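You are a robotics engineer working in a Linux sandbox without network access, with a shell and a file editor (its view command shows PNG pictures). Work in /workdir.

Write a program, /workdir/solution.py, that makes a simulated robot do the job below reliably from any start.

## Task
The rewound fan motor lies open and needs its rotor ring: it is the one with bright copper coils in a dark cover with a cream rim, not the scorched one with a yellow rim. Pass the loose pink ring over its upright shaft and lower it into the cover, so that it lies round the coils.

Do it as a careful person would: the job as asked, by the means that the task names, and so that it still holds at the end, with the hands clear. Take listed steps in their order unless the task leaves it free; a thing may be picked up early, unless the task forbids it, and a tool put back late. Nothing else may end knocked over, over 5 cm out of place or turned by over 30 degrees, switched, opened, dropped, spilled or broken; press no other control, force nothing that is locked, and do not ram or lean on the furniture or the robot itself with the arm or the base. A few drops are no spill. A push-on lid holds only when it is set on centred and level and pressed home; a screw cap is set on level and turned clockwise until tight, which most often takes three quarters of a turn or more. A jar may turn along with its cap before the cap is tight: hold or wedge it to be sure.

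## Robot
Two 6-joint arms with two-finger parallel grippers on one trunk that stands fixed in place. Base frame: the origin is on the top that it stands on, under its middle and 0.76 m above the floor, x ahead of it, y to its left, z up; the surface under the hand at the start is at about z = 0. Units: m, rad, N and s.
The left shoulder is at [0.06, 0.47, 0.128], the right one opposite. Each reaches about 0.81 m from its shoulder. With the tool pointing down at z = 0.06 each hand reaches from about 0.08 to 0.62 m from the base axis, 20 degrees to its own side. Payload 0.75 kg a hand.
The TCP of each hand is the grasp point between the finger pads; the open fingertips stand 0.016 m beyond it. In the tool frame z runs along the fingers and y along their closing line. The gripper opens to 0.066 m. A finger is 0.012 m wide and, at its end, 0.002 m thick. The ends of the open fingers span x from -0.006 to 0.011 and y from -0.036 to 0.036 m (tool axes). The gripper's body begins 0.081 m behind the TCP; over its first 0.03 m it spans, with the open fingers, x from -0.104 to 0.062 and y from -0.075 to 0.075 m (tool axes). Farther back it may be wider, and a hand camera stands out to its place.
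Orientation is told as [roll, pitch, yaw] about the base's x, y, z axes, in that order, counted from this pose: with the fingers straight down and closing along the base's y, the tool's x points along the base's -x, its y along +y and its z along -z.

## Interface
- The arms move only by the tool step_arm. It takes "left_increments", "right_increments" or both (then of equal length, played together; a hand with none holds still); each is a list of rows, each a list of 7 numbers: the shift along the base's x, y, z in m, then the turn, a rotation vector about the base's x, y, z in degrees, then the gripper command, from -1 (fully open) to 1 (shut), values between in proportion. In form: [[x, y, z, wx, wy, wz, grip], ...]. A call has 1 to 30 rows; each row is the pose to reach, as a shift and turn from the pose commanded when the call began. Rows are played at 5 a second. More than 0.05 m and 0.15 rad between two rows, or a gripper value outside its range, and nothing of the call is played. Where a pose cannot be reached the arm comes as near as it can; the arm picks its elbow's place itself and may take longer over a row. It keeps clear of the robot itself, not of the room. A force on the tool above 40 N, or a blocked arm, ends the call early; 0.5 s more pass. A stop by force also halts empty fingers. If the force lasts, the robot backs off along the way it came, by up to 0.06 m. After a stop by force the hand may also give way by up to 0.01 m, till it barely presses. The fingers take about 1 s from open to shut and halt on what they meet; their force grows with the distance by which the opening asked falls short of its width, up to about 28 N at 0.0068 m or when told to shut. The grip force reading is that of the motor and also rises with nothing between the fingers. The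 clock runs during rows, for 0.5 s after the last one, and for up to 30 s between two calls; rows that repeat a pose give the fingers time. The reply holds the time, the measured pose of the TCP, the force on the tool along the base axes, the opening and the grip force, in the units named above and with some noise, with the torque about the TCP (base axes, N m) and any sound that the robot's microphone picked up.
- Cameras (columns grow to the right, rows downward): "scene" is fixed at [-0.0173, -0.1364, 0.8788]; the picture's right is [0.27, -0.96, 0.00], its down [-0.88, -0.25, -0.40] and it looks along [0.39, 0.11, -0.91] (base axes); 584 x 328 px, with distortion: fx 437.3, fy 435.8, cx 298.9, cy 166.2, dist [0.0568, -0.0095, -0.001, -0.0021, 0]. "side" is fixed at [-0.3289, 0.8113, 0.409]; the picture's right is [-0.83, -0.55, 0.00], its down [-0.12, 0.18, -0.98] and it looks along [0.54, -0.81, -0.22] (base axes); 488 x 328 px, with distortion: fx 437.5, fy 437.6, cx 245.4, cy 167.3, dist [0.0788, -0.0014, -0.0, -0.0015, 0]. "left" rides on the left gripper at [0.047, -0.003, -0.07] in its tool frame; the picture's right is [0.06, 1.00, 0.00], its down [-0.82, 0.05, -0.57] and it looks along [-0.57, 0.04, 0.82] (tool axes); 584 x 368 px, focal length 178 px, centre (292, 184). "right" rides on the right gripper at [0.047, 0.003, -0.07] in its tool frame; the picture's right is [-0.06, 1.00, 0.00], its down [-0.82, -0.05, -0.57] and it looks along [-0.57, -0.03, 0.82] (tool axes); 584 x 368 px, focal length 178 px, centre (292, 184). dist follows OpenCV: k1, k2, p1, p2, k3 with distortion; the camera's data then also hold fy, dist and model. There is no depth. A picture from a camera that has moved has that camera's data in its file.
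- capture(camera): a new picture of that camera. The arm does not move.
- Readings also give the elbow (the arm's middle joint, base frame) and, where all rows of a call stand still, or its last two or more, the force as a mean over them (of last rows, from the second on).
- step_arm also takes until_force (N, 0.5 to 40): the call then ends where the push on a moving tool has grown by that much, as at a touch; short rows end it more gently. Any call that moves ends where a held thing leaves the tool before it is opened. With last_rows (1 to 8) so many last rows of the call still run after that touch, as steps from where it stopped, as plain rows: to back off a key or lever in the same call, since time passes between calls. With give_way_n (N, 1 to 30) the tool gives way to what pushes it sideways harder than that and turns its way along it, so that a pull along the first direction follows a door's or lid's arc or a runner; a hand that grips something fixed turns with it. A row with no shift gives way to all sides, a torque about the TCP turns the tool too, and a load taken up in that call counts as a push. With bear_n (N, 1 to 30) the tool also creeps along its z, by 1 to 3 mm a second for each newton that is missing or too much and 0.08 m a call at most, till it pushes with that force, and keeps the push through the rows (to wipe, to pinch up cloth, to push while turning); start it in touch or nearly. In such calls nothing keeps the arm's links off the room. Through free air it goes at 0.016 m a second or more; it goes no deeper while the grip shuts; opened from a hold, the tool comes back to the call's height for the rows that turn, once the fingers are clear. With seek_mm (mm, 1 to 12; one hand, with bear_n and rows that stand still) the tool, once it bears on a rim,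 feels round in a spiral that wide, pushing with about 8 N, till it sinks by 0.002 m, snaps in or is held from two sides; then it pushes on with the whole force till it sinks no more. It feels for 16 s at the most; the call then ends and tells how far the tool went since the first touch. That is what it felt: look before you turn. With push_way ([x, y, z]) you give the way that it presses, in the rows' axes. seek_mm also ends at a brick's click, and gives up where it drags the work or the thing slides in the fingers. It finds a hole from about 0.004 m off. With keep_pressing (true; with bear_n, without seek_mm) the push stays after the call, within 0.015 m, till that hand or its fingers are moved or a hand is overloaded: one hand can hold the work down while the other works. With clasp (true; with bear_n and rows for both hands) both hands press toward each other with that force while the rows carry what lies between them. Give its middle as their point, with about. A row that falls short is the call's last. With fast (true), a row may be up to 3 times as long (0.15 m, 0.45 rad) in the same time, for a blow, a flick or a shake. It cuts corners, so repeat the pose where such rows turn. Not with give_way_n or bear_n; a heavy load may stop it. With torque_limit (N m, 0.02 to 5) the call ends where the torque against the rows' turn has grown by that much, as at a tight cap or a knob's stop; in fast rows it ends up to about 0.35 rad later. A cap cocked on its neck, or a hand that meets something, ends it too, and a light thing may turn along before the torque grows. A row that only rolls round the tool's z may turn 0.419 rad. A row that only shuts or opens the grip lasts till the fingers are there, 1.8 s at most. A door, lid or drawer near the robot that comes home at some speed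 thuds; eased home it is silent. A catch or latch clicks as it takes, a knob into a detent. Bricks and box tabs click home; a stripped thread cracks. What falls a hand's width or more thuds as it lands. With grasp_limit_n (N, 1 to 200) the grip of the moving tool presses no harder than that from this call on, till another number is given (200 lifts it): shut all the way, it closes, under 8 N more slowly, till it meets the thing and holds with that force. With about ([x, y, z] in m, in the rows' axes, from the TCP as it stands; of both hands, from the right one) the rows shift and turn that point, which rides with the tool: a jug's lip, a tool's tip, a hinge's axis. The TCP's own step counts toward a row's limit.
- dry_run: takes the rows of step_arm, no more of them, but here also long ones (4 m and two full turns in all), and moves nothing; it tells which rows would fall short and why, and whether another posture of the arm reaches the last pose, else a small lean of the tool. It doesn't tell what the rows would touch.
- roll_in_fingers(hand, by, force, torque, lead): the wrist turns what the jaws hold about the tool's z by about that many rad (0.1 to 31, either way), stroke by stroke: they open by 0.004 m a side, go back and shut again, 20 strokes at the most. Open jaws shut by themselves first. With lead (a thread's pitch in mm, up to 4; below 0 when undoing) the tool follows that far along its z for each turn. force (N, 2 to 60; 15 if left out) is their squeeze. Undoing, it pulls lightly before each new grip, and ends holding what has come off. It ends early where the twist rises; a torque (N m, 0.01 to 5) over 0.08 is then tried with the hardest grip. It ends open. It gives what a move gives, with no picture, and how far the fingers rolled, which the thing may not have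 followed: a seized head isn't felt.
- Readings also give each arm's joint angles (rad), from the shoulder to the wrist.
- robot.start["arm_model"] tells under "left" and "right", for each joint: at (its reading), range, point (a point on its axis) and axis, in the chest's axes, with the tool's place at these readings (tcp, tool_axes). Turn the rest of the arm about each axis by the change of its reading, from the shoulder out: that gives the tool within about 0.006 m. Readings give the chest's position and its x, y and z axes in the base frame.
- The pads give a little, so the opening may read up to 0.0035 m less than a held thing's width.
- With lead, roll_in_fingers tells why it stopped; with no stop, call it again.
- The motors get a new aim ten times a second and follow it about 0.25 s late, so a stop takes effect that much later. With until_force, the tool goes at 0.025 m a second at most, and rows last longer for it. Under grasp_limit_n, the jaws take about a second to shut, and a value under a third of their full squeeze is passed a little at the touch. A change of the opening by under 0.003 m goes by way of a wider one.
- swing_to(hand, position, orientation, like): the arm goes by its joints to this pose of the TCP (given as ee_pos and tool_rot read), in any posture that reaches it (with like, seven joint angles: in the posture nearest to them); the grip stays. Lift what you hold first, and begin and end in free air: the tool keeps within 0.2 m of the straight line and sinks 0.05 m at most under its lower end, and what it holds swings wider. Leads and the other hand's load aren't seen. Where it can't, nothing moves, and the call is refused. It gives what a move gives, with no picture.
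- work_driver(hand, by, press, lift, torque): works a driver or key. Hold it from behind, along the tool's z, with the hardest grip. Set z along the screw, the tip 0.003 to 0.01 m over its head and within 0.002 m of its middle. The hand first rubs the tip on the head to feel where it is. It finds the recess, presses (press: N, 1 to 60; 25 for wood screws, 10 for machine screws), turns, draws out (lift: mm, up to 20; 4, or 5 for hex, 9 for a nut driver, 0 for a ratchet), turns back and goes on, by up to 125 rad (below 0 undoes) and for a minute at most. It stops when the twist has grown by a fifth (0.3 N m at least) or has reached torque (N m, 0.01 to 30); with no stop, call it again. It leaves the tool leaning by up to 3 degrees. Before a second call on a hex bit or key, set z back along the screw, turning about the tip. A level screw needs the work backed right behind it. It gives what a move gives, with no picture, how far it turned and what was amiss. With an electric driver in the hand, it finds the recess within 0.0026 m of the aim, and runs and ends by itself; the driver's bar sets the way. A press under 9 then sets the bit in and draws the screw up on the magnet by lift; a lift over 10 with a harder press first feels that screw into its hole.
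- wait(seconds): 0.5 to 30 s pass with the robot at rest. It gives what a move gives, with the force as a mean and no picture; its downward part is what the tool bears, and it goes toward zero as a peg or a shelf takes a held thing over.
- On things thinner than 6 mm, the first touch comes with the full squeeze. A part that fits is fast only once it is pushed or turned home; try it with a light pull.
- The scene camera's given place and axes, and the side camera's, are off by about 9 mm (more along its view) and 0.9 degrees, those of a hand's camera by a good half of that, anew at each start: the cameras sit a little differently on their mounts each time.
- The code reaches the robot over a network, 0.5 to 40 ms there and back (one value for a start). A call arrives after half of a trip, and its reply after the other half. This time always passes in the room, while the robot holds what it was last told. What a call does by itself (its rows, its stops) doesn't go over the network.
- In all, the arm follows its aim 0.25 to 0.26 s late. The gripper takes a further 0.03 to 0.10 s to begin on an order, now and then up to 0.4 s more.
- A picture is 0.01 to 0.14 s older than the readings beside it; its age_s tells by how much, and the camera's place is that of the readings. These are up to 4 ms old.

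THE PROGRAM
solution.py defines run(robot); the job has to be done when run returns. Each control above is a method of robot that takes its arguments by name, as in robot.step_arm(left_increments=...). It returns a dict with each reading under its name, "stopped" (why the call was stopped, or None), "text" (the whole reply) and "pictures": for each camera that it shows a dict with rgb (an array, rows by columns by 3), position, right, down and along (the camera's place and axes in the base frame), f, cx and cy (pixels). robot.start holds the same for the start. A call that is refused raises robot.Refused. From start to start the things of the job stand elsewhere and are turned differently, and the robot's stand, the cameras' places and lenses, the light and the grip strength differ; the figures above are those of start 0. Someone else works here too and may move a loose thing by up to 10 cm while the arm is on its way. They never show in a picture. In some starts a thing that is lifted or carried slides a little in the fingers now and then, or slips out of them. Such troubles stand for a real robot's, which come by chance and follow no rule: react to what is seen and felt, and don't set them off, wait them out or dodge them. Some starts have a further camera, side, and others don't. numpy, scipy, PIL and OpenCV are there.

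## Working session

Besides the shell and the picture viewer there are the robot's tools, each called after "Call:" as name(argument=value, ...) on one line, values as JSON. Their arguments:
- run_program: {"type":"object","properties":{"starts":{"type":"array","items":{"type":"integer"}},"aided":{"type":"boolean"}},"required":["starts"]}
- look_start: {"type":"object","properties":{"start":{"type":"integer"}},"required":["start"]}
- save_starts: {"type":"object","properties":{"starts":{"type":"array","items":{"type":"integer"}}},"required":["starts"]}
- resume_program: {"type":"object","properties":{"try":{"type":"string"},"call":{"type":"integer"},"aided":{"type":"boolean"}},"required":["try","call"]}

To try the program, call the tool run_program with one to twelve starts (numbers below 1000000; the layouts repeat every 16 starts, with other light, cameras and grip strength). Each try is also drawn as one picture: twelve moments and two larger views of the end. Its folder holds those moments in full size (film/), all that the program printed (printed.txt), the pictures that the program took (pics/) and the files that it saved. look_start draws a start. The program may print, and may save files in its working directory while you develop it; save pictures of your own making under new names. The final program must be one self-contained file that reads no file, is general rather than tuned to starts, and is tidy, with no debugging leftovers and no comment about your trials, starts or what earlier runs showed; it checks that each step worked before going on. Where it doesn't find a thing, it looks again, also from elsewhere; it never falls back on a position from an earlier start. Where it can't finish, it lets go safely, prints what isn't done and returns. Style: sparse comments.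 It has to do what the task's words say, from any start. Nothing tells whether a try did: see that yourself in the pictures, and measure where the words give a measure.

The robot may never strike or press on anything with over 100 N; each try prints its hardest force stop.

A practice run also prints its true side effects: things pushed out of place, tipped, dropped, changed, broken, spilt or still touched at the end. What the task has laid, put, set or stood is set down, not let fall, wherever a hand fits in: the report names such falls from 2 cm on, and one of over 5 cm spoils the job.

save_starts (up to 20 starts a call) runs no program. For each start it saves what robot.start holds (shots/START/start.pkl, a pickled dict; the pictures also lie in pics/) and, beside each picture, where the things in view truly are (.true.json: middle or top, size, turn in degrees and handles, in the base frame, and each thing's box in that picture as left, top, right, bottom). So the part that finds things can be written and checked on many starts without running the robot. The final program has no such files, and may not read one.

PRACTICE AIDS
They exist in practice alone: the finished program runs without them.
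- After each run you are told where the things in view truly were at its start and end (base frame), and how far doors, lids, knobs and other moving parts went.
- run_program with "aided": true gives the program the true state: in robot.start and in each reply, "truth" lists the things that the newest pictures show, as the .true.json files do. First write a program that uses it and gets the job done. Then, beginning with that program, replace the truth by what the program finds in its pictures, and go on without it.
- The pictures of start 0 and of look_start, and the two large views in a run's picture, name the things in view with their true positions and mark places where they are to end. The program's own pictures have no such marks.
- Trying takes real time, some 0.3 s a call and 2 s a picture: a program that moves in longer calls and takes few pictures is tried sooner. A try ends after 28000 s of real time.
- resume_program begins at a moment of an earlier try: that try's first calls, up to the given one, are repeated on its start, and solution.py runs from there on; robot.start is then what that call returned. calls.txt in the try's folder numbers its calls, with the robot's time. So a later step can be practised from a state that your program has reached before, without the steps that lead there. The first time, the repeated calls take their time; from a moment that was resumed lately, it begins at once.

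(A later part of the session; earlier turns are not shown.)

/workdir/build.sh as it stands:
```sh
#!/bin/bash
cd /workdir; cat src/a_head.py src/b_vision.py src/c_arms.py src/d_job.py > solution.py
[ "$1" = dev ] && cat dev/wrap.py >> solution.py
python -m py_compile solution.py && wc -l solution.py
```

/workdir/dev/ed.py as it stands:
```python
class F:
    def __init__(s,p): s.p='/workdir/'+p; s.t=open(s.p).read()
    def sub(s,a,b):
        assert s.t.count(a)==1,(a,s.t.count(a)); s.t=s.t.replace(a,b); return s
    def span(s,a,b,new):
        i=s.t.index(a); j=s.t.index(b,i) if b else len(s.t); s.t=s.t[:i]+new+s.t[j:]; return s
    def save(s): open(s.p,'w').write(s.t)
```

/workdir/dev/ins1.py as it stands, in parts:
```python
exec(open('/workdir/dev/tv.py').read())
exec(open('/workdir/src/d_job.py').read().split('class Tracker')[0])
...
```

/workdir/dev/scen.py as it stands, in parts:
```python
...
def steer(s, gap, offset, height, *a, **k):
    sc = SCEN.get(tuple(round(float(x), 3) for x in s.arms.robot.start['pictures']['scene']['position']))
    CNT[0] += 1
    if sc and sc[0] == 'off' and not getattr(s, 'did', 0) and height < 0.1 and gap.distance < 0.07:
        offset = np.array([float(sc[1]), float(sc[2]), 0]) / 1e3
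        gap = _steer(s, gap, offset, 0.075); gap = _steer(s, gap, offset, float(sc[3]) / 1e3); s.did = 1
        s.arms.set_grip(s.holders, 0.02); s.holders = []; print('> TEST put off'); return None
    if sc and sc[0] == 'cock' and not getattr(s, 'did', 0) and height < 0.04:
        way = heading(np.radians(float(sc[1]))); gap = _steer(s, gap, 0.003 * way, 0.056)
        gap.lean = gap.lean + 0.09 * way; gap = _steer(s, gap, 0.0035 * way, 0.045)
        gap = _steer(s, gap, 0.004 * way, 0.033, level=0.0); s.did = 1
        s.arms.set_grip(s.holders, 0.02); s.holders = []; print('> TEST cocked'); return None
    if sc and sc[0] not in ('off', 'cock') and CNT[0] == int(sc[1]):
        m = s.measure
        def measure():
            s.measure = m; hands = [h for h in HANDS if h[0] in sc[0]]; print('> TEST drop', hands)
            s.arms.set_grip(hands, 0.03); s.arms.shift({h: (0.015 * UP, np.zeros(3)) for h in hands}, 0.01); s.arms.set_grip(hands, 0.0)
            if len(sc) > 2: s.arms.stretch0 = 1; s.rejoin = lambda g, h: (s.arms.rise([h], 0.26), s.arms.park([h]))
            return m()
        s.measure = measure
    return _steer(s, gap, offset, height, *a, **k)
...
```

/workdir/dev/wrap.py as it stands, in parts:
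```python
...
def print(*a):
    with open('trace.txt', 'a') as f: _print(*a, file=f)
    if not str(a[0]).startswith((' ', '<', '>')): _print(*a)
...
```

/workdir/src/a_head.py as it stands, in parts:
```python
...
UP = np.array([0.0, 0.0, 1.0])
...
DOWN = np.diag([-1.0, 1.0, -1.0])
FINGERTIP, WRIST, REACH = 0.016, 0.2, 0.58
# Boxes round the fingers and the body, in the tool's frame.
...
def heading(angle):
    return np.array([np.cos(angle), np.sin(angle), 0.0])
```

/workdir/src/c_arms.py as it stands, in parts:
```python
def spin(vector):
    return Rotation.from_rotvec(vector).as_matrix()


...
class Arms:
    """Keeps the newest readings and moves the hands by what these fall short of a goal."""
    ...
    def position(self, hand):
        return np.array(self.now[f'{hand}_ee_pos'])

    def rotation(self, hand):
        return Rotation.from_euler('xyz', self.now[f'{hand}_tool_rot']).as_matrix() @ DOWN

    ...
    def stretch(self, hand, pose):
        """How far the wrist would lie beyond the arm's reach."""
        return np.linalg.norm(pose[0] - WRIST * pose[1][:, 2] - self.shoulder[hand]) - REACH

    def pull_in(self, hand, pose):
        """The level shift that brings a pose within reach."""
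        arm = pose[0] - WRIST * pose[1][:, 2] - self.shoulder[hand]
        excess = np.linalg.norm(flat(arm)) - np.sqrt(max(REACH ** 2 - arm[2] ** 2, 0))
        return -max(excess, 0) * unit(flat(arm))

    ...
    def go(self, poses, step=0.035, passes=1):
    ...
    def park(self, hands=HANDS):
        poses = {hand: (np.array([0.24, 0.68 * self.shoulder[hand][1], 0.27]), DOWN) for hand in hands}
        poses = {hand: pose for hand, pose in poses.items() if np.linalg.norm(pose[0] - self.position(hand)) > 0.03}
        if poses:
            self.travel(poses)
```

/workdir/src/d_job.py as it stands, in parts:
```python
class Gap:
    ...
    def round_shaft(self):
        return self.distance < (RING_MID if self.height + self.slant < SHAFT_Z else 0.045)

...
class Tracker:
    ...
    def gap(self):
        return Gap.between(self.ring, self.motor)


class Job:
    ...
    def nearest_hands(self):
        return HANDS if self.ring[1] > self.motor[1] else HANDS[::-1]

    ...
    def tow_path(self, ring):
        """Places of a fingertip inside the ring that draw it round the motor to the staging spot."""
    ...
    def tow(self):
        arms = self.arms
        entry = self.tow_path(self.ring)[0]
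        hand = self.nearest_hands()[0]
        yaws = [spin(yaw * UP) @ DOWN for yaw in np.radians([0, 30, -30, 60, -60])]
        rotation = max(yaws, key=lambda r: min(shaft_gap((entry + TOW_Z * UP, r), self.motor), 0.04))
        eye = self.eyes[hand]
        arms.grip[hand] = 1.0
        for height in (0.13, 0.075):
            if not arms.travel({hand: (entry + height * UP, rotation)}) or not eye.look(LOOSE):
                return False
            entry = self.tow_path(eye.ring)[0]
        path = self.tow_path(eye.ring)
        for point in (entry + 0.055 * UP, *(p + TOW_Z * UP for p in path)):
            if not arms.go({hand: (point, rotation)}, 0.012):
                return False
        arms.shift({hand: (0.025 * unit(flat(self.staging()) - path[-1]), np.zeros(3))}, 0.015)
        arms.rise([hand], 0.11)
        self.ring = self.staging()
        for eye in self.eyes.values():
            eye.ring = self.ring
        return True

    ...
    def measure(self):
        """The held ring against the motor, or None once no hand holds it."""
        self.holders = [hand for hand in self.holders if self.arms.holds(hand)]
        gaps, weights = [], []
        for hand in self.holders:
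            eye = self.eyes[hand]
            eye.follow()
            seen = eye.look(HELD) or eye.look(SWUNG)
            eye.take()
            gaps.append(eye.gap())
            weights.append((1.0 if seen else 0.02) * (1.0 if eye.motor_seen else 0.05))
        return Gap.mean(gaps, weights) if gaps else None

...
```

```bash
cd /workdir; for s in 0 1 5 6; do echo "== $s"; sed -n '/TEST/,$p' runs/027_start$s/trace.txt | grep -A2 '^> inspect\|^> nudge\|stop' | grep '#.* [lr] T\|nudge #\|stop' | cut -c1-62 | awk '!s[$0]++'; done; echo == 8; grep -v '^  #' runs/027_start8/trace.txt | grep '^<\|TEST\|stop\|reach' | cut -c1-80 | head -40
```

```text
== 0
  #92 l T[  -1    1  28 t6] [-0.6 3.4 28.7 l2.8,-4.0] r0.47/13
  #93 r T[  -1    1  28 t6] [-0.8 2.3 27.3 l2.6,-5.9] r0.55/16
> nudge #93 t135
  #104 l T[  -1    1  28 t6] [-1.0 4.2 29.0 l3.4,-4.6] r0.36/1
  #117 l T[   0   -1  20 t0] [1.0 -0.0 21.1 l0.3,0.4] r0.46/13
  #118 r T[   0   -1  20 t0] [0.5 0.1 19.7 l-0.2,-0.3] r0.56/1
== 1
  #77 l T[  -1    0  20 t0] [0.1 0.1 21.2 l0.4,0.0] r0.42/143 
  #78 r T[  -1    0  20 t0] [-0.2 -0.0 20.3 l-0.1,0.2] r0.55/1
== 5
  #79 l T[   4    4  40 t3] [11.1 6.6 41.0 l3.0,0.9] r0.52/179
  #80 r T[   4    4  40 t3] [3.4 4.3 38.5 l2.7,2.7] r0.69/207 
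  #126 l T[  -1    0  28 t6] [-1.9 0.7 28.6 l5.2,-1.0] r0.52/1
  #127 r T[  -1    0  28 t6] [-2.1 0.3 27.7 l5.7,0.8] r0.65/19
> nudge #127 t186
  #138 r T[  -1    0  28 t6] [-2.4 0.1 28.3 l6.3,0.5] r0.51/23
  #152 l T[   1    1  20 t0] [1.4 0.6 20.6 l0.0,-0.3] r0.53/15
  #153 r T[   1    1  20 t0] [1.1 1.4 19.7 l-0.5,-0.1] r0.63/1
== 6
  #78 l T[   4   -2  39 t3] [4.1 -0.3 40.1 l3.2,-1.3] r0.60/17
  #79 r T[   4   -2  39 t3] [3.4 -1.8 40.7 l2.4,-0.2] r0.56/16
   #99 stop: stopped in row 1 (right hand): the held thing lef
  #100 l T[   1    5  47 t3] [4.3 7.9 47.0 l-2.2,-4.1] r0.63/3
   #102 stop: stopped in row 1 (left hand): the held thing lef
  #106 l T[   1   -1  20 t0] [1.2 -0.9 20.0 l0.0,0.4] r0.54/15
  #107 r T[   1   -1  20 t0] [1.2 -0.7 20.4 l-0.1,-0.3] r0.52/
== 8
< survey True az90/70 []
< tow True az90/70 []
< grasp True az105/70 ['left', 'right']
< thread [-29.5 -56.0 172.9 l-0.4,0.1] az70/70 ['left', 'right']
   #78 stop: stopped in row 24 (left hand): the force on the tool passed its lim
> TEST cocked
< set_down None az70/70 []
< attempt the ring was not brought over the shaft az70/70 []
< survey True az70/65 []
< tow True az70/65 []
< grasp False az105/65 []
< attempt the ring could not be grasped az105/65 []
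< survey True az105/65 []
< tow True az105/65 []
< grasp False az105/65 []
< attempt the ring could not be grasped az105/65 []
< survey True az105/65 []
< tow True az105/65 []
< grasp False az105/65 []
< attempt the ring could not be grasped az105/65 []
< survey True az105/65 []
< tow True az105/65 []
< grasp False az105/65 []
< attempt the ring could not be grasped az105/65 []
< survey True az105/65 []
< tow True az105/65 []
< grasp False az105/65 []
< attempt the ring could not be grasped az105/65 []
< survey True az105/65 []
< tow True az105/65 []
< grasp False az105/65 []
< attempt the ring could not be grasped az105/65 []
< survey True az105/65 []
< tow True az105/65 []
< grasp False az105/65 []
< attempt the ring could not be grasped az105/65 []
```

View /workdir/runs/027_start8/film.png

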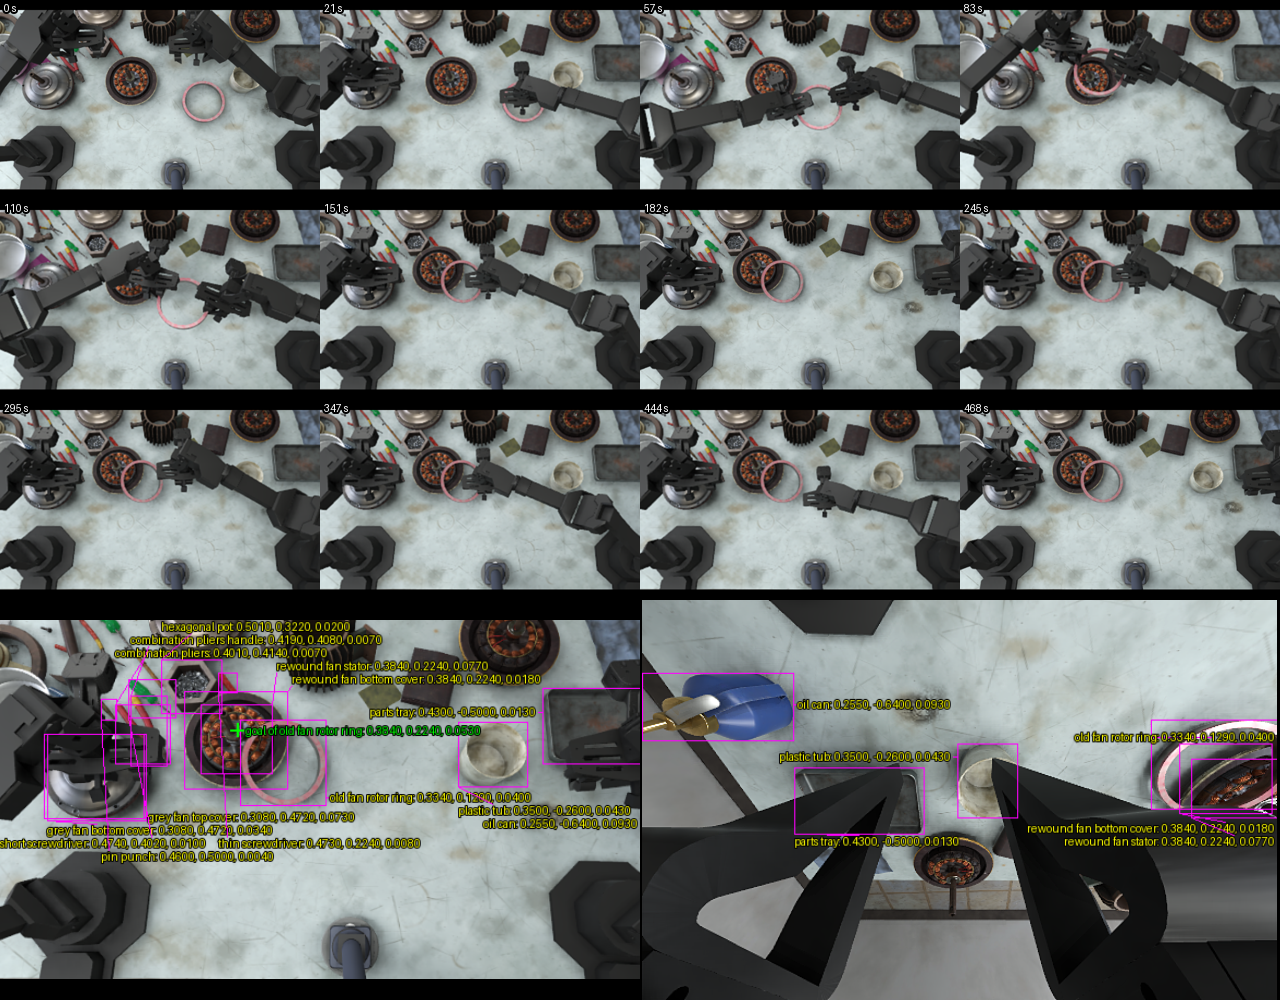

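```bash
cd /workdir; sed -n '/> thread/,/< set_down/p' runs/027_start8/trace.txt | cut -c1-130 | head -34; echo; sed -n '/> thread/,/< lower/p' runs/019_start8/trace.txt | cut -c1-130 | head -24; sed -n '/< set_down/,$p' runs/027_start8/trace.txt | cut -c1-130 | sed -n 5,16p
```

```text
> thread #39 t51
  #40 l T[-120 -197   0 t0] [-134.1 -178.3 -0.6 l-0.7,-1.5] r0.58/280 m0.00/0 z23 o12.7 F[ 2 -4  0]
  #41 r T[-120 -197   0 t0] [-131.9 -182.5 -8.7 l1.7,-0.2] r0.72/348 m0.00/0 z22 o15.5 F[-6  2  3]
  #43 l T[-114 -180  73 t1] [-129.0 -161.3 72.9 l-0.4,-2.3] r0.55/260 m0.00/0 z99 o12.2 F[  0 -11 -10]
  #44 r T[-114 -180  74 t1] [-124.2 -166.8 65.1 l1.4,-0.6] r0.74/362 m0.00/0 z95 o14.3 F[ -2  12 -13]
  #46 l T[ -59 -117 182 t8] [-63.8 -114.6 180.1 l-5.4,6.5] r0.67/277 m0.92/131 z202 o10.6 F[ -1  -6 -10]
  #47 r T[ -59 -117 183 t8] [-64.9 -113.2 179.3 l-4.8,5.2] r0.69/358 m0.88/161 z213 o15.6 F[-10 -12 -13]
  #49 l T[ -16  -47 178 t4] [-20.1 -47.8 176.6 l-2.5,-4.1] r0.63/308 m0.93/216 z213 o12.2 F[-15   3 -11]
  #50 r T[ -16  -46 178 t4] [-18.5 -43.5 179.2 l-2.2,-2.7] r0.65/319 m0.87/95 z199 o12.4 F[-12 -20 -12]
  #52 l T[ -18  -46 173 t2] [-21.8 -47.4 171.2 l-2.3,-2.4] r0.68/332 m0.93/220 z206 o11.6 F[ 4 -9  6]
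  #53 r T[ -18  -46 172 t2] [-20.9 -41.3 172.7 l-1.3,-0.1] r0.66/327 m0.96/107 z196 o12.6 F[-4 -3 -4]
  #55 l T[ -20  -46 169 t2] [-24.5 -47.1 167.5 l-1.3,-2.5] r0.67/324 m0.94/216 z202 o11.6 F[-6  0 -4]
  #56 r T[ -20  -46 168 t2] [-23.1 -41.4 169.0 l-0.5,-0.7] r0.67/332 m0.95/106 z193 o12.5 F[ 8 20  4]
  #58 l T[ -22  -47 168 t2] [-26.3 -48.3 165.8 l-1.0,-3.1] r0.69/335 m0.94/210 z201 o11.6 F[-13   6 -10]
  #59 r T[ -22  -47 168 t2] [-24.7 -42.2 168.2 l-0.2,-1.1] r0.67/328 m0.88/98 z191 o12.2 F[ 4 12 -4]
  #61 l T[ -22  -51 168 t3] [-27.4 -51.9 166.5 l-1.2,-3.6] r0.66/323 m0.95/211 z202 o11.6 F[-13   5 -10]
  #62 r T[ -22  -52 169 t3] [-26.1 -46.3 169.9 l-0.4,-1.3] r0.64/319 m0.91/106 z191 o11.6 F[  1   6 -10]
  #64 l T[ -23  -54 170 t2] [-28.6 -54.5 167.7 l-0.9,-2.7] r0.68/329 m0.89/196 z203 o11.5 F[-12   6  -8]
  #65 r T[ -23  -55 171 t2] [-27.6 -50.9 171.6 l-0.1,-0.8] r0.64/320 m0.89/111 z193 o11.6 F[  2   6 -11]
  #67 l T[ -24  -56 172 t1] [-29.3 -56.2 169.5 l-0.8,-1.7] r0.65/317 m0.94/210 z204 o11.1 F[-9  5 -6]
  #68 r T[ -24  -56 172 t1] [-28.1 -53.1 173.3 l0.1,0.0] r0.65/320 m0.89/111 z196 o11.9 F[ 6 17 -7]
  #70 l T[ -24  -57 173 t0] [-30.3 -57.6 171.1 l-0.9,-0.7] r0.67/324 m0.91/202 z204 o11.3 F[-8  3 -3]
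  #71 r T[ -24  -58 174 t0] [-28.6 -54.4 174.8 l0.2,1.0] r0.69/344 m0.91/116 z199 o11.9 F[10 23 -3]
< thread [-29.5 -56.0 172.9 l-0.4,0.1] az70/70 ['left', 'right']
> set_down #71 t99
  #73 l T[ -24  -58 174 t1] [-30.3 -58.3 171.5 l-0.8,0.2] r0.66/321 m0.90/201 z204 o11.2 F[-9  4 -5]
  #74 r T[ -24  -58 174 t1] [-28.6 -55.4 174.5 l0.3,1.6] r0.67/343 m0.88/113 z200 o12.2 F[16 33  4]
  #76 l T[-126 -187 179 t7] [-134.8 -179.8 178.0 l2.3,7.2] r0.61/283 m0.89/155 z202 o10.0 F[-8  8 -5]
  #77 r T[-126 -188 180 t7] [-136.8 -177.1 182.0 l2.7,7.7] r0.69/372 m0.90/83 z215 o13.6 F[ 9 22 -1]
   #78 stop: stopped in row 24 (left hand): the force on the tool passed its limit at 43 N (the reading
  #79 r T[ -60 -112  61 t5] [-26.6 -47.0 62.5 l-1.5,-3.2] r0.67/356 m0.10/9 z85 o10.5 F[12 22 -5]
  #81 r T[ -59 -105  65 t2] [-26.1 -40.3 67.1 l2.0,2.5] r0.69/368 m0.48/62 z98 o10.5 F[-14 -26  -9]
  #83 r T[ -52  -97  45 t5] [-16.7 -32.3 46.8 l-3.1,-2.2] r0.59/221 m0.04/3 z68 o9.4 F[-14 -24  -4]
> TEST cocked

  #95 r T[ -51  -97  28 t21] [-60.0 -102.9 49.8 l-6.4,-6.9] r0.55/107 m0.93/116 z230 o20.3 F[-12 -22 -12]
< survey True az70/65 []
> tow #95 t141
  #98 r T[ -51  -97  28 t21] [-59.8 -84.7 28.7 l-7.0,-20.4] r0.76/238 m0.61/78 z129 o0.0 F[4 6 6]
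  #104 r T[ -51  -97  28 t21] [-61.6 -82.9 27.6 l-8.4,-21.1] r0.67/279 m0.68/23 z74 o0.0 F[-11 -25  -4]
< tow True az70/65 []
> grasp #113 t166
  #119 l T[ -51  -97  28 t21] [-129.1 -184.3 0.0 l0.0,0.0] r0.01/4 m0.00/0 z107 o43.4 F[ 1 -3  7]
  #120 r T[ -51  -97  28 t21] [-128.9 -179.7 -8.5 l2.2,-3.4] r0.03/11 m0.23/14 z103 o44.2 F[ -7 -10  -1]
< grasp False az105/65 []
< attempt the ring could not be grasped az105/65 []
> attempt #122 t177sed: can't read runs/019_start8/trace.txt: No such file or directory
```

```bash
cd /workdir; export OMP_NUM_THREADS=1; cat > dev/rch.py <<'EOF'
import sys,pickle
exec(''.join(open(f'/workdir/src/{n}.py').read() for n in ('a_head','c_arms')))
np.set_printoptions(precision=3,suppress=True,linewidth=200)
def show(run,lo,hi,h='right'):
    L=pickle.load(open(run+'/log.pkl','rb')); S=L[0][1]; sh=np.add(S['chest position'],S['arm_model'][h]['point'][1])
    for i,(tag,r) in enumerate(L):
        if lo<=i<=hi and tag=='step_arm':
            p=np.array(r[h+'_ee_pos']); R=Rotation.from_euler('xyz',r[h+'_tool_rot']).as_matrix()@DOWN
            print(i,p,'lean %.1f dir %.0f'%(np.degrees(np.arccos(-R[2,2])),np.degrees(np.arctan2(-R[1,2],-R[0,2]))),'wrist %.3f'%np.linalg.norm(p-WRIST*R[:,2]-sh),'elbow',r[h+'_joint angles'][3],[k for k in r if 'reach' in k])
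    return S
if __name__=='__main__':
    S=show('runs/027_start8',38,70); print(); show('runs/019_start8',38,62)
    m=S['arm_model']['right']
    for k in range(7): print(np.array(m['point'][k]),np.array(m['axis'][k]),m['range'][k],m['at'][k])
    print(m['tcp'])
EOF
python dev/rch.py
```

```text
39 [ 0.238 -0.102  0.022] lean 17.8 dir -74 wrist 0.375 elbow 2.004 []
42 [ 0.244 -0.086  0.095] lean 16.2 dir -67 wrist 0.423 elbow 1.794 []
45 [ 0.278 -0.025  0.213] lean 16.0 dir -91 wrist 0.526 elbow 1.236 []
48 [0.299 0.05  0.199] lean 17.1 dir -93 wrist 0.581 elbow 0.777 []
51 [0.298 0.051 0.196] lean 16.9 dir -90 wrist 0.581 elbow 0.77 []
54 [0.295 0.05  0.193] lean 16.9 dir -86 wrist 0.580 elbow 0.78 []
57 [0.294 0.049 0.191] lean 16.5 dir -84 wrist 0.580 elbow 0.785 []
60 [0.293 0.045 0.191] lean 15.9 dir -81 wrist 0.580 elbow 0.785 []
63 [0.292 0.042 0.193] lean 15.4 dir -80 wrist 0.580 elbow 0.78 []
66 [0.292 0.041 0.196] lean 15.2 dir -80 wrist 0.581 elbow 0.777 []
69 [0.292 0.039 0.199] lean 15.2 dir -80 wrist 0.581 elbow 0.777 []

38 [ 0.226 -0.067  0.095] lean 19.0 dir -70 wrist 0.420 elbow 1.806 []
41 [ 0.259 -0.002  0.208] lean 18.7 dir -93 wrist 0.523 elbow 1.253 []
44 [0.304 0.058 0.204] lean 19.1 dir -110 wrist 0.581 elbow 0.782 []
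47 [0.312 0.083 0.138] lean 19.1 dir -109 wrist 0.578 elbow 0.803 []
50 [0.314 0.095 0.103] lean 18.6 dir -109 wrist 0.580 elbow 0.789 []
53 [0.315 0.098 0.094] lean 18.9 dir -108 wrist 0.579 elbow 0.792 []
56 [0.315 0.098 0.079] lean 19.2 dir -109 wrist 0.575 elbow 0.841 []
59 [0.313 0.097 0.076] lean 18.9 dir -109 wrist 0.574 elbow 0.85 []
62 [0.313 0.097 0.075] lean 18.7 dir -109 wrist 0.573 elbow 0.853 []
[ 0.06  -0.47  -0.048] [0. 0. 1.] [-3.05433, 3.05433] 0.97058
[ 0.06 -0.47  0.  ] [-0.825  0.565  0.   ] [-1.81514, 1.22173] 0.67963
[ 0.06 -0.47  0.  ] [0. 0. 0.] [0.0, 0.0] 0.0
[ 0.193 -0.276  0.196] [-0.825  0.565  0.   ] [0.03491, 3.10669] 0.56601
[ 0.3  -0.12  0.26] [0.535 0.782 0.32 ] [-3.05433, 3.05433] 0.00052
[ 0.353 -0.042  0.292] [-0.825  0.565  0.001] [-1.8326, 2.19911] 1.90956
[ 0.352 -0.043  0.187] [-0.008 -0.011 -1.   ] [-3.05433, 3.05433] 0.96883
[0.3517, -0.0438, 0.0921]
```

```bash
cd /workdir; cat src/a_head.py src/b_vision.py src/c_arms.py > solution.py; cat >> solution.py <<'EOF'
def run(robot):
    global REACH
    REACH = 1
    a = Arms(robot); a.park(['left']); h = 'right'
    for z in (0.2, 0.12):
        R = spin(np.radians(19) * np.cross(UP, heading(np.radians(-110)))) @ spin(-0.35 * UP) @ DOWN
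        way = heading(np.radians(80)); dz = z - WRIST * R[2, 2] - a.shoulder[h][2]
        for d in (0.56, 0.58, 0.59, 0.595, 0.6, 0.603, 0.595, 0.58):
            w = a.shoulder[h] + dz * UP + np.sqrt(d * d - dz * dz) * heading(np.radians(75))
            p = w + WRIST * R[:, 2]
            ok = a.go({h: (p, R)}, 0.01)
            e1 = (a.position(h) - p) * 1e3
            print(z, d, ok, np.round(e1, 1), 'w%.3f' % (a.stretch(h, (a.position(h), a.rotation(h))) + 1), a.now['right_joint angles'][3], np.round(a.now['right_ft_force']), (a.now['stopped'] or '')[:40], [k[:60] for k in a.now if 'reach' in k])
    a.park()
EOF
```

```text
(no output)
```

Call:
run_program(starts=[8], aided=true)

```text
start 8: the program ran to its end; ended at 29 s after 23 calls; force stops 0; side effects: none; picture: runs/028_start8/film.png
truly, at the start (base frame, m): old fan rotor ring middle [0.266, -0.108, 0.012], turned 178.0 degrees; rewound fan bottom cover middle [0.34, 0.17, 0.018], turned 90.0 degrees; slot insulating paper middle [0.5, -0.062, 0.0]; rewound fan stator middle [0.34, 0.17, 0.077], turned 90.0 degrees; plastic tub middle [0.35, -0.26, 0.043], turned 90.0 degrees; leather wallet middle [0.528, -0.162, 0.014], turned 76.0 degrees; finned motor housing middle [0.592, 0.065, 0.067], turned 90.0 degrees; grey fan top cover middle [0.308, 0.472, 0.073], turned 130.0 degrees; grey fan stator middle [0.308, 0.472, 0.093], turned 130.0 degrees; hexagonal pot middle [0.493, 0.315, 0.02], turned 96.0 degrees; grey fan bottom cover middle [0.308, 0.472, 0.034], turned 130.0 degrees; combination pliers handle middle [0.419, 0.408, 0.007], turned to 0.0 degrees (shut 0.0, open 32.0); thin screwdriver middle [0.471, 0.226, 0.006], turned -143.0 degrees; combination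 pliers middle [0.401, 0.414, 0.007], turned -144.0 degrees; short screwdriver middle [0.474, 0.402, 0.01], turned -128.0 degrees; notebook middle [0.34, 0.509, 0.008], turned 50.0 degrees
truly, at the end (base frame, m): old fan rotor ring middle [0.266, -0.108, 0.012], turned 178.0 degrees; rewound fan bottom cover middle [0.34, 0.17, 0.018], turned 90.0 degrees; grey fan top cover middle [0.308, 0.472, 0.073], turned 130.0 degrees; plastic tub middle [0.35, -0.26, 0.043], turned 90.0 degrees; grey fan stator middle [0.308, 0.472, 0.093], turned 130.0 degrees; grey fan bottom cover middle [0.308, 0.472, 0.034], turned 130.0 degrees; rewound fan stator middle [0.34, 0.17, 0.077], turned 90.0 degrees; combination pliers middle [0.401, 0.414, 0.007], turned -144.0 degrees; combination pliers handle middle [0.419, 0.408, 0.007], turned to 0.0 degrees (shut 0.0, open 32.0); notebook middle [0.34, 0.509, 0.008], turned 50.0 degrees; hexagonal pot middle [0.493, 0.315, 0.02], turned 96.0 degrees; oil can middle [0.255, -0.64, 0.093], turned 110.0 degrees; parts tray middle [0.43, -0.5, 0.013], turned 90.0 degrees; thin screwdriver middle [0.471, 0.226, 0.006], turned -143.0 degrees; short screwdriver middle [0.474, 0.402, 0.01], turned -128.0 degrees; pin punch middle [0.46, 0.5, 0.004], turned -137.0 degrees
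truly, parts that move: combination pliers handle turns from 0 (shut) to 32 (open) degrees: 0 at the start, 0 to 0 on the way, 0 at the end
0.2 0.56 True [  0.2  -0.1 -13.6] w0.560 0.981 [ 7. 20.  4.]  []
0.2 0.58 True [-2.3 -2.2 16.8] w0.579 0.801 [ -7. -25. -11.]  []
0.2 0.59 True [-0.6  0.9 -0.1] w0.590 0.656 [ -7. -27. -10.]  []
0.2 0.595 True [ 0.8  0.3 -0.1] w0.597 0.552 [ -8. -27. -11.]  []
0.2 0.6 True [ 0.7 -0.6 -0.5] w0.599 0.508 [ -8. -27. -10.]  []
0.2 0.603 True [1.1 0.  0.9] w0.604 0.353 [ -5. -21.  -7.]  []
0.2 0.595 True [  1.    3.  -22.5] w0.596 0.553 [ 9. 31.  9.]  []
0.2 0.58 True [-0.8  1.   2.3] w0.582 0.766 [ 9. 29.  8.]  []
0.12 0.56 True [-2.9 -3.4 15.7] w0.556 1.012 [ 4. 14.  5.]  []
0.12 0.58 True [ 0.  -1.9  4.2] w0.577 0.817 [ -6. -25.  -6.]  []
0.12 0.59 True [ 1.  -0.5  0.3] w0.589 0.672 [ -8. -29.  -6.]  []
0.12 0.595 True [ 1.3  0.2 -0.6] w0.596 0.559 [ -7. -31.  -7.]  []
0.12 0.6 True [0.2 0.3 0.2] w0.601 0.454 [ -7. -27.  -6.]  []
0.12 0.603 True [-0.   0.2 -0.6] w0.604 0.375 [ -5. -24.  -4.]  []
0.12 0.595 True [  0.   -0.1 -24.6] w0.595 0.572 [ 9. 34.  4.]  []
0.12 0.58 True [0.  1.6 1.7] w0.582 0.756 [10. 32.  5.]  []
```

```bash
cd /workdir; sed -n '/TEST/,$p' runs/027_start6/trace.txt | cut -c1-200 | sed -n 8,32p; echo; sed -n '/TEST/,$p' runs/027_start5/trace.txt | cut -c1-130 | sed -n 17,48p
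```

```text
> attempt #79 t111
> grasp #79 t111
  #82 l T[   4   -2  39 t3] [4.4 0.2 42.0 l2.1,-2.5] r0.58/245 m0.97/86 z150 o44.1 F[-12  10  -5]
  #83 r T[   4   -2  39 t3] [3.7 -3.7 46.3 l2.4,2.1] r0.54/218 m0.91/81 z146 o44.6 F[-1 -1 -7]
  #86 l T[   4   -2  39 t3] [4.4 -0.0 41.0 l1.1,-2.4] r0.58/332 m0.86/69 z110 o44.1 F[ 1 -2  5]
  #87 r T[   4   -2  39 t3] [4.1 -4.4 44.2 l2.8,0.7] r0.47/272 m0.75/46 z111 o44.6 F[ 0  2 -5]
  #91 l T[   4   -2  39 t3] [6.6 -0.7 39.0 l1.7,-1.7] r0.52/236 m0.90/60 z67 o44.1 F[ 2 -2  6]
  #92 r T[   4   -2  39 t3] [5.1 -5.5 43.7 l2.3,0.7] r0.44/231 m0.77/44 z74 o44.6 F[ -9 -18  -1]
< grasp True az75/80 ['left', 'right']
> thread #93 t134
  #94 l T[   1    2  35 t3] [6.6 -0.7 39.0 l1.7,-1.7] r0.32/119 m0.42/77 z66 o12.8 F[-2  3  6]
  #95 l T[   2    2  35 t3] [6.7 3.8 35.1 l-3.7,-0.5] r0.48/233 m0.60/53 z66 o12.8 F[-2  3  6]
  #96 r T[   2    2  35 t3] [3.5 -0.2 37.8 l0.1,1.2] r0.29/151 m0.67/31 z70 o11.3 F[-5 -8  2]
< thread [5.1 1.8 36.4 l-1.8,0.3] az75/80 ['left', 'right']
> lower #96 t134
  #98 l T[   1    6  47 t4] [6.6 7.7 49.1 l-6.1,-1.7] r0.70/351 m0.79/38 z82 o12.7 F[ -6   5 -11]
   #99 stop: stopped in row 1 (right hand): the held thing left the tool; the commanded pose is now the
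  #100 l T[   1    5  47 t3] [4.3 7.9 47.0 l-2.2,-4.1] r0.63/311 m0.73/36 z84 o12.5 F[ 4 -3  0]
< lower None az75/80 []
   #102 stop: stopped in row 1 (left hand): the held thing left the tool; the commanded pose is now the 
> inspect #103 t147
  #106 l T[   1   -1  20 t0] [1.2 -0.9 20.0 l0.0,0.4] r0.54/159 m0.92/114 m0.92/123 z165 o0.3 F[12 -9  3]
  #107 r T[   1   -1  20 t0] [1.2 -0.7 20.4 l-0.1,-0.3] r0.52/149 m0.85/117 m0.83/114 z162 o0.0 F[ 8 14  5]
< inspect [1.2 -0.9 20.0 l0.0,0.4] az75/80 []
< attempt None az75/80 []

> thread #94 t143
  #95 l T[   4    4  40 t3] [3.0 3.5 39.6 l2.7,2.2] r0.51/222 m0.55/21 z59 o13.7 F[0 0 5]
  #96 r T[   4    4  40 t3] [3.5 3.6 41.6 l4.5,1.9] r0.62/316 m0.86/87 z66 o12.7 F[-2 -5  5]
< thread [3.4 3.6 41.5 l4.4,1.9] az90/90 ['left', 'right']
> lower #96 t143
  #98 l T[   0    5  46 t1] [-1.3 5.1 46.8 l0.5,1.0] r0.49/204 m0.57/26 z67 o13.4 F[ 13 -17  -6]
  #99 r T[   0    5  47 t1] [-0.3 5.1 47.0 l0.5,1.4] r0.70/358 m0.86/127 z72 o12.2 F[10 16 -6]
  #101 l T[  -3    3  47 t0] [-4.1 2.1 47.0 l0.2,0.9] r0.55/233 m0.53/39 z69 o13.5 F[ -3   0 -10]
  #102 r T[  -2    2  47 t0] [-2.5 2.1 48.0 l-0.0,0.6] r0.68/347 m0.87/116 z72 o12.2 F[10 21 -3]
  #104 l T[   0    0  48 t1] [-1.3 0.1 48.5 l-0.1,-0.9] r0.53/240 m0.60/41 z73 o13.9 F[-6  5 -8]
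  #105 r T[   0    0  49 t2] [-0.1 -0.1 49.6 l-0.5,-0.7] r0.72/358 m0.80/90 z71 o11.5 F[ 8 19 -2]
  #107 l T[   3   -3  44 t2] [3.7 -2.4 44.4 l-1.2,-2.1] r0.52/246 m0.74/68 z70 o14.2 F[-1  0  5]
  #108 r T[   3   -3  44 t2] [3.0 -3.1 45.3 l-1.1,-1.0] r0.59/292 m0.65/33 z65 o11.4 F[-2  0  0]
  #110 l T[   2   -2  42 t1] [2.8 -1.4 43.1 l0.6,-0.6] r0.49/227 m0.78/67 z66 o13.6 F[  8 -10   5]
  #111 r T[   2   -2  42 t1] [1.5 -2.1 42.7 l0.4,0.2] r0.58/295 m0.80/35 z65 o11.7 F[2 5 3]
  #113 l T[   2   -2  41 t1] [2.3 -1.6 42.0 l1.1,-0.6] r0.48/221 m0.85/71 z66 o13.6 F[ 14 -14   7]
  #114 r T[  -2    0  39 t1] [-2.3 -0.6 40.3 l0.6,1.3] r0.62/314 m0.80/36 z64 o11.7 F[2 1 3]
  #116 l T[  -3    1  37 t1] [-3.0 0.3 37.4 l1.3,1.5] r0.50/219 m0.34/49 z60 o13.4 F[  9 -12   0]
  #117 r T[  -3    1  37 t1] [-3.6 1.0 38.2 l0.2,1.9] r0.62/317 m0.78/36 z64 o12.3 F[2 4 2]
  #119 l T[  -2    1  37 t1] [-3.3 0.6 36.7 l1.2,1.6] r0.46/204 m0.38/49 z59 o13.4 F[-2 -1 -2]
  #120 r T[  -2    1  37 t1] [-3.7 1.3 37.8 l0.2,1.9] r0.64/329 m0.76/35 z63 o12.3 F[-7 -5 -2]
< lower None az90/90 ['left', 'right']
> inspect #123 t184
  #126 l T[  -1    0  28 t6] [-1.9 0.7 28.6 l5.2,-1.0] r0.52/155 m0.81/69 m0.82/70 z168 o20.5 F[-4  3  2]
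  #127 r T[  -1    0  28 t6] [-2.1 0.3 27.7 l5.7,0.8] r0.65/194 m0.94/77 m0.90/77 z166 o20.2 F[ 0  1 -6]
< inspect [-2.1 0.3 27.7 l5.7,0.8] az90/90 []
< attempt the ring is over the shaft but not down in the cover az90/90 []
> attempt #127 t186
> nudge #127 t186
  #138 r T[  -1    0  28 t6] [-2.4 0.1 28.3 l6.3,0.5] r0.51/236 m0.85/106 m0.83/103 z121 o0.0 F[-1  4  6]
< nudge None az90/90 []
> inspect #146 t216
```

```bash
cd /workdir; export OMP_NUM_THREADS=1; cat > /tmp/e.py <<'EOF'
import sys; sys.path.insert(0,'/workdir/dev')
from ed import F
F('src/a_head.py').sub("FINGERTIP, WRIST, REACH = 0.016, 0.2, 0.58","FINGERTIP, WRIST, REACH, FULL_REACH = 0.016, 0.2, 0.58, 0.596").save()
F('src/c_arms.py').sub("np.sqrt(max(REACH ** 2 - arm[2] ** 2, 0))","np.sqrt(max(FULL_REACH ** 2 - arm[2] ** 2, 0))").sub("beyond the arm's reach.","beyond the arm's easy reach.").save()
f=F('src/d_job.py')
f.sub("else 0.045)","else 0.05)")
f.sub('''        entry = self.tow_path(self.ring)[0]
        hand = self.nearest_hands()[0]
''','''        path = self.tow_path(self.ring)
        entry = path[0]
        hand = min(self.nearest_hands(), key=lambda h: max(0, *(arms.stretch(h, (p + 0.06 * UP, DOWN)) for p in path)))
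''')
f.save()
F('dev/scen.py').sub("height < 0.04:","height < 0.04 and gap.distance < 0.02:").save()
EOF
python /tmp/e.py; ./build.sh dev; cat > dev/res.sh <<'EOF'
#!/bin/bash
for d in "$@"; do echo "== $d: $(grep '^< attempt\|stop\|reach\|rejoin\|nudge' $d/trace.txt | cut -c1-70 | sed 's/ az.*//' | tr '\n' ';')"; grep '^< thread\|^< inspect' $d/trace.txt | sed 's/ az.*//' | tr '\n' ' '; grep -B2 '^< lower' $d/trace.txt | grep -o 'T\[[^]]*\]' | tail -1; done
EOF
chmod +x dev/res.sh
```

```text
962 solution.py
```

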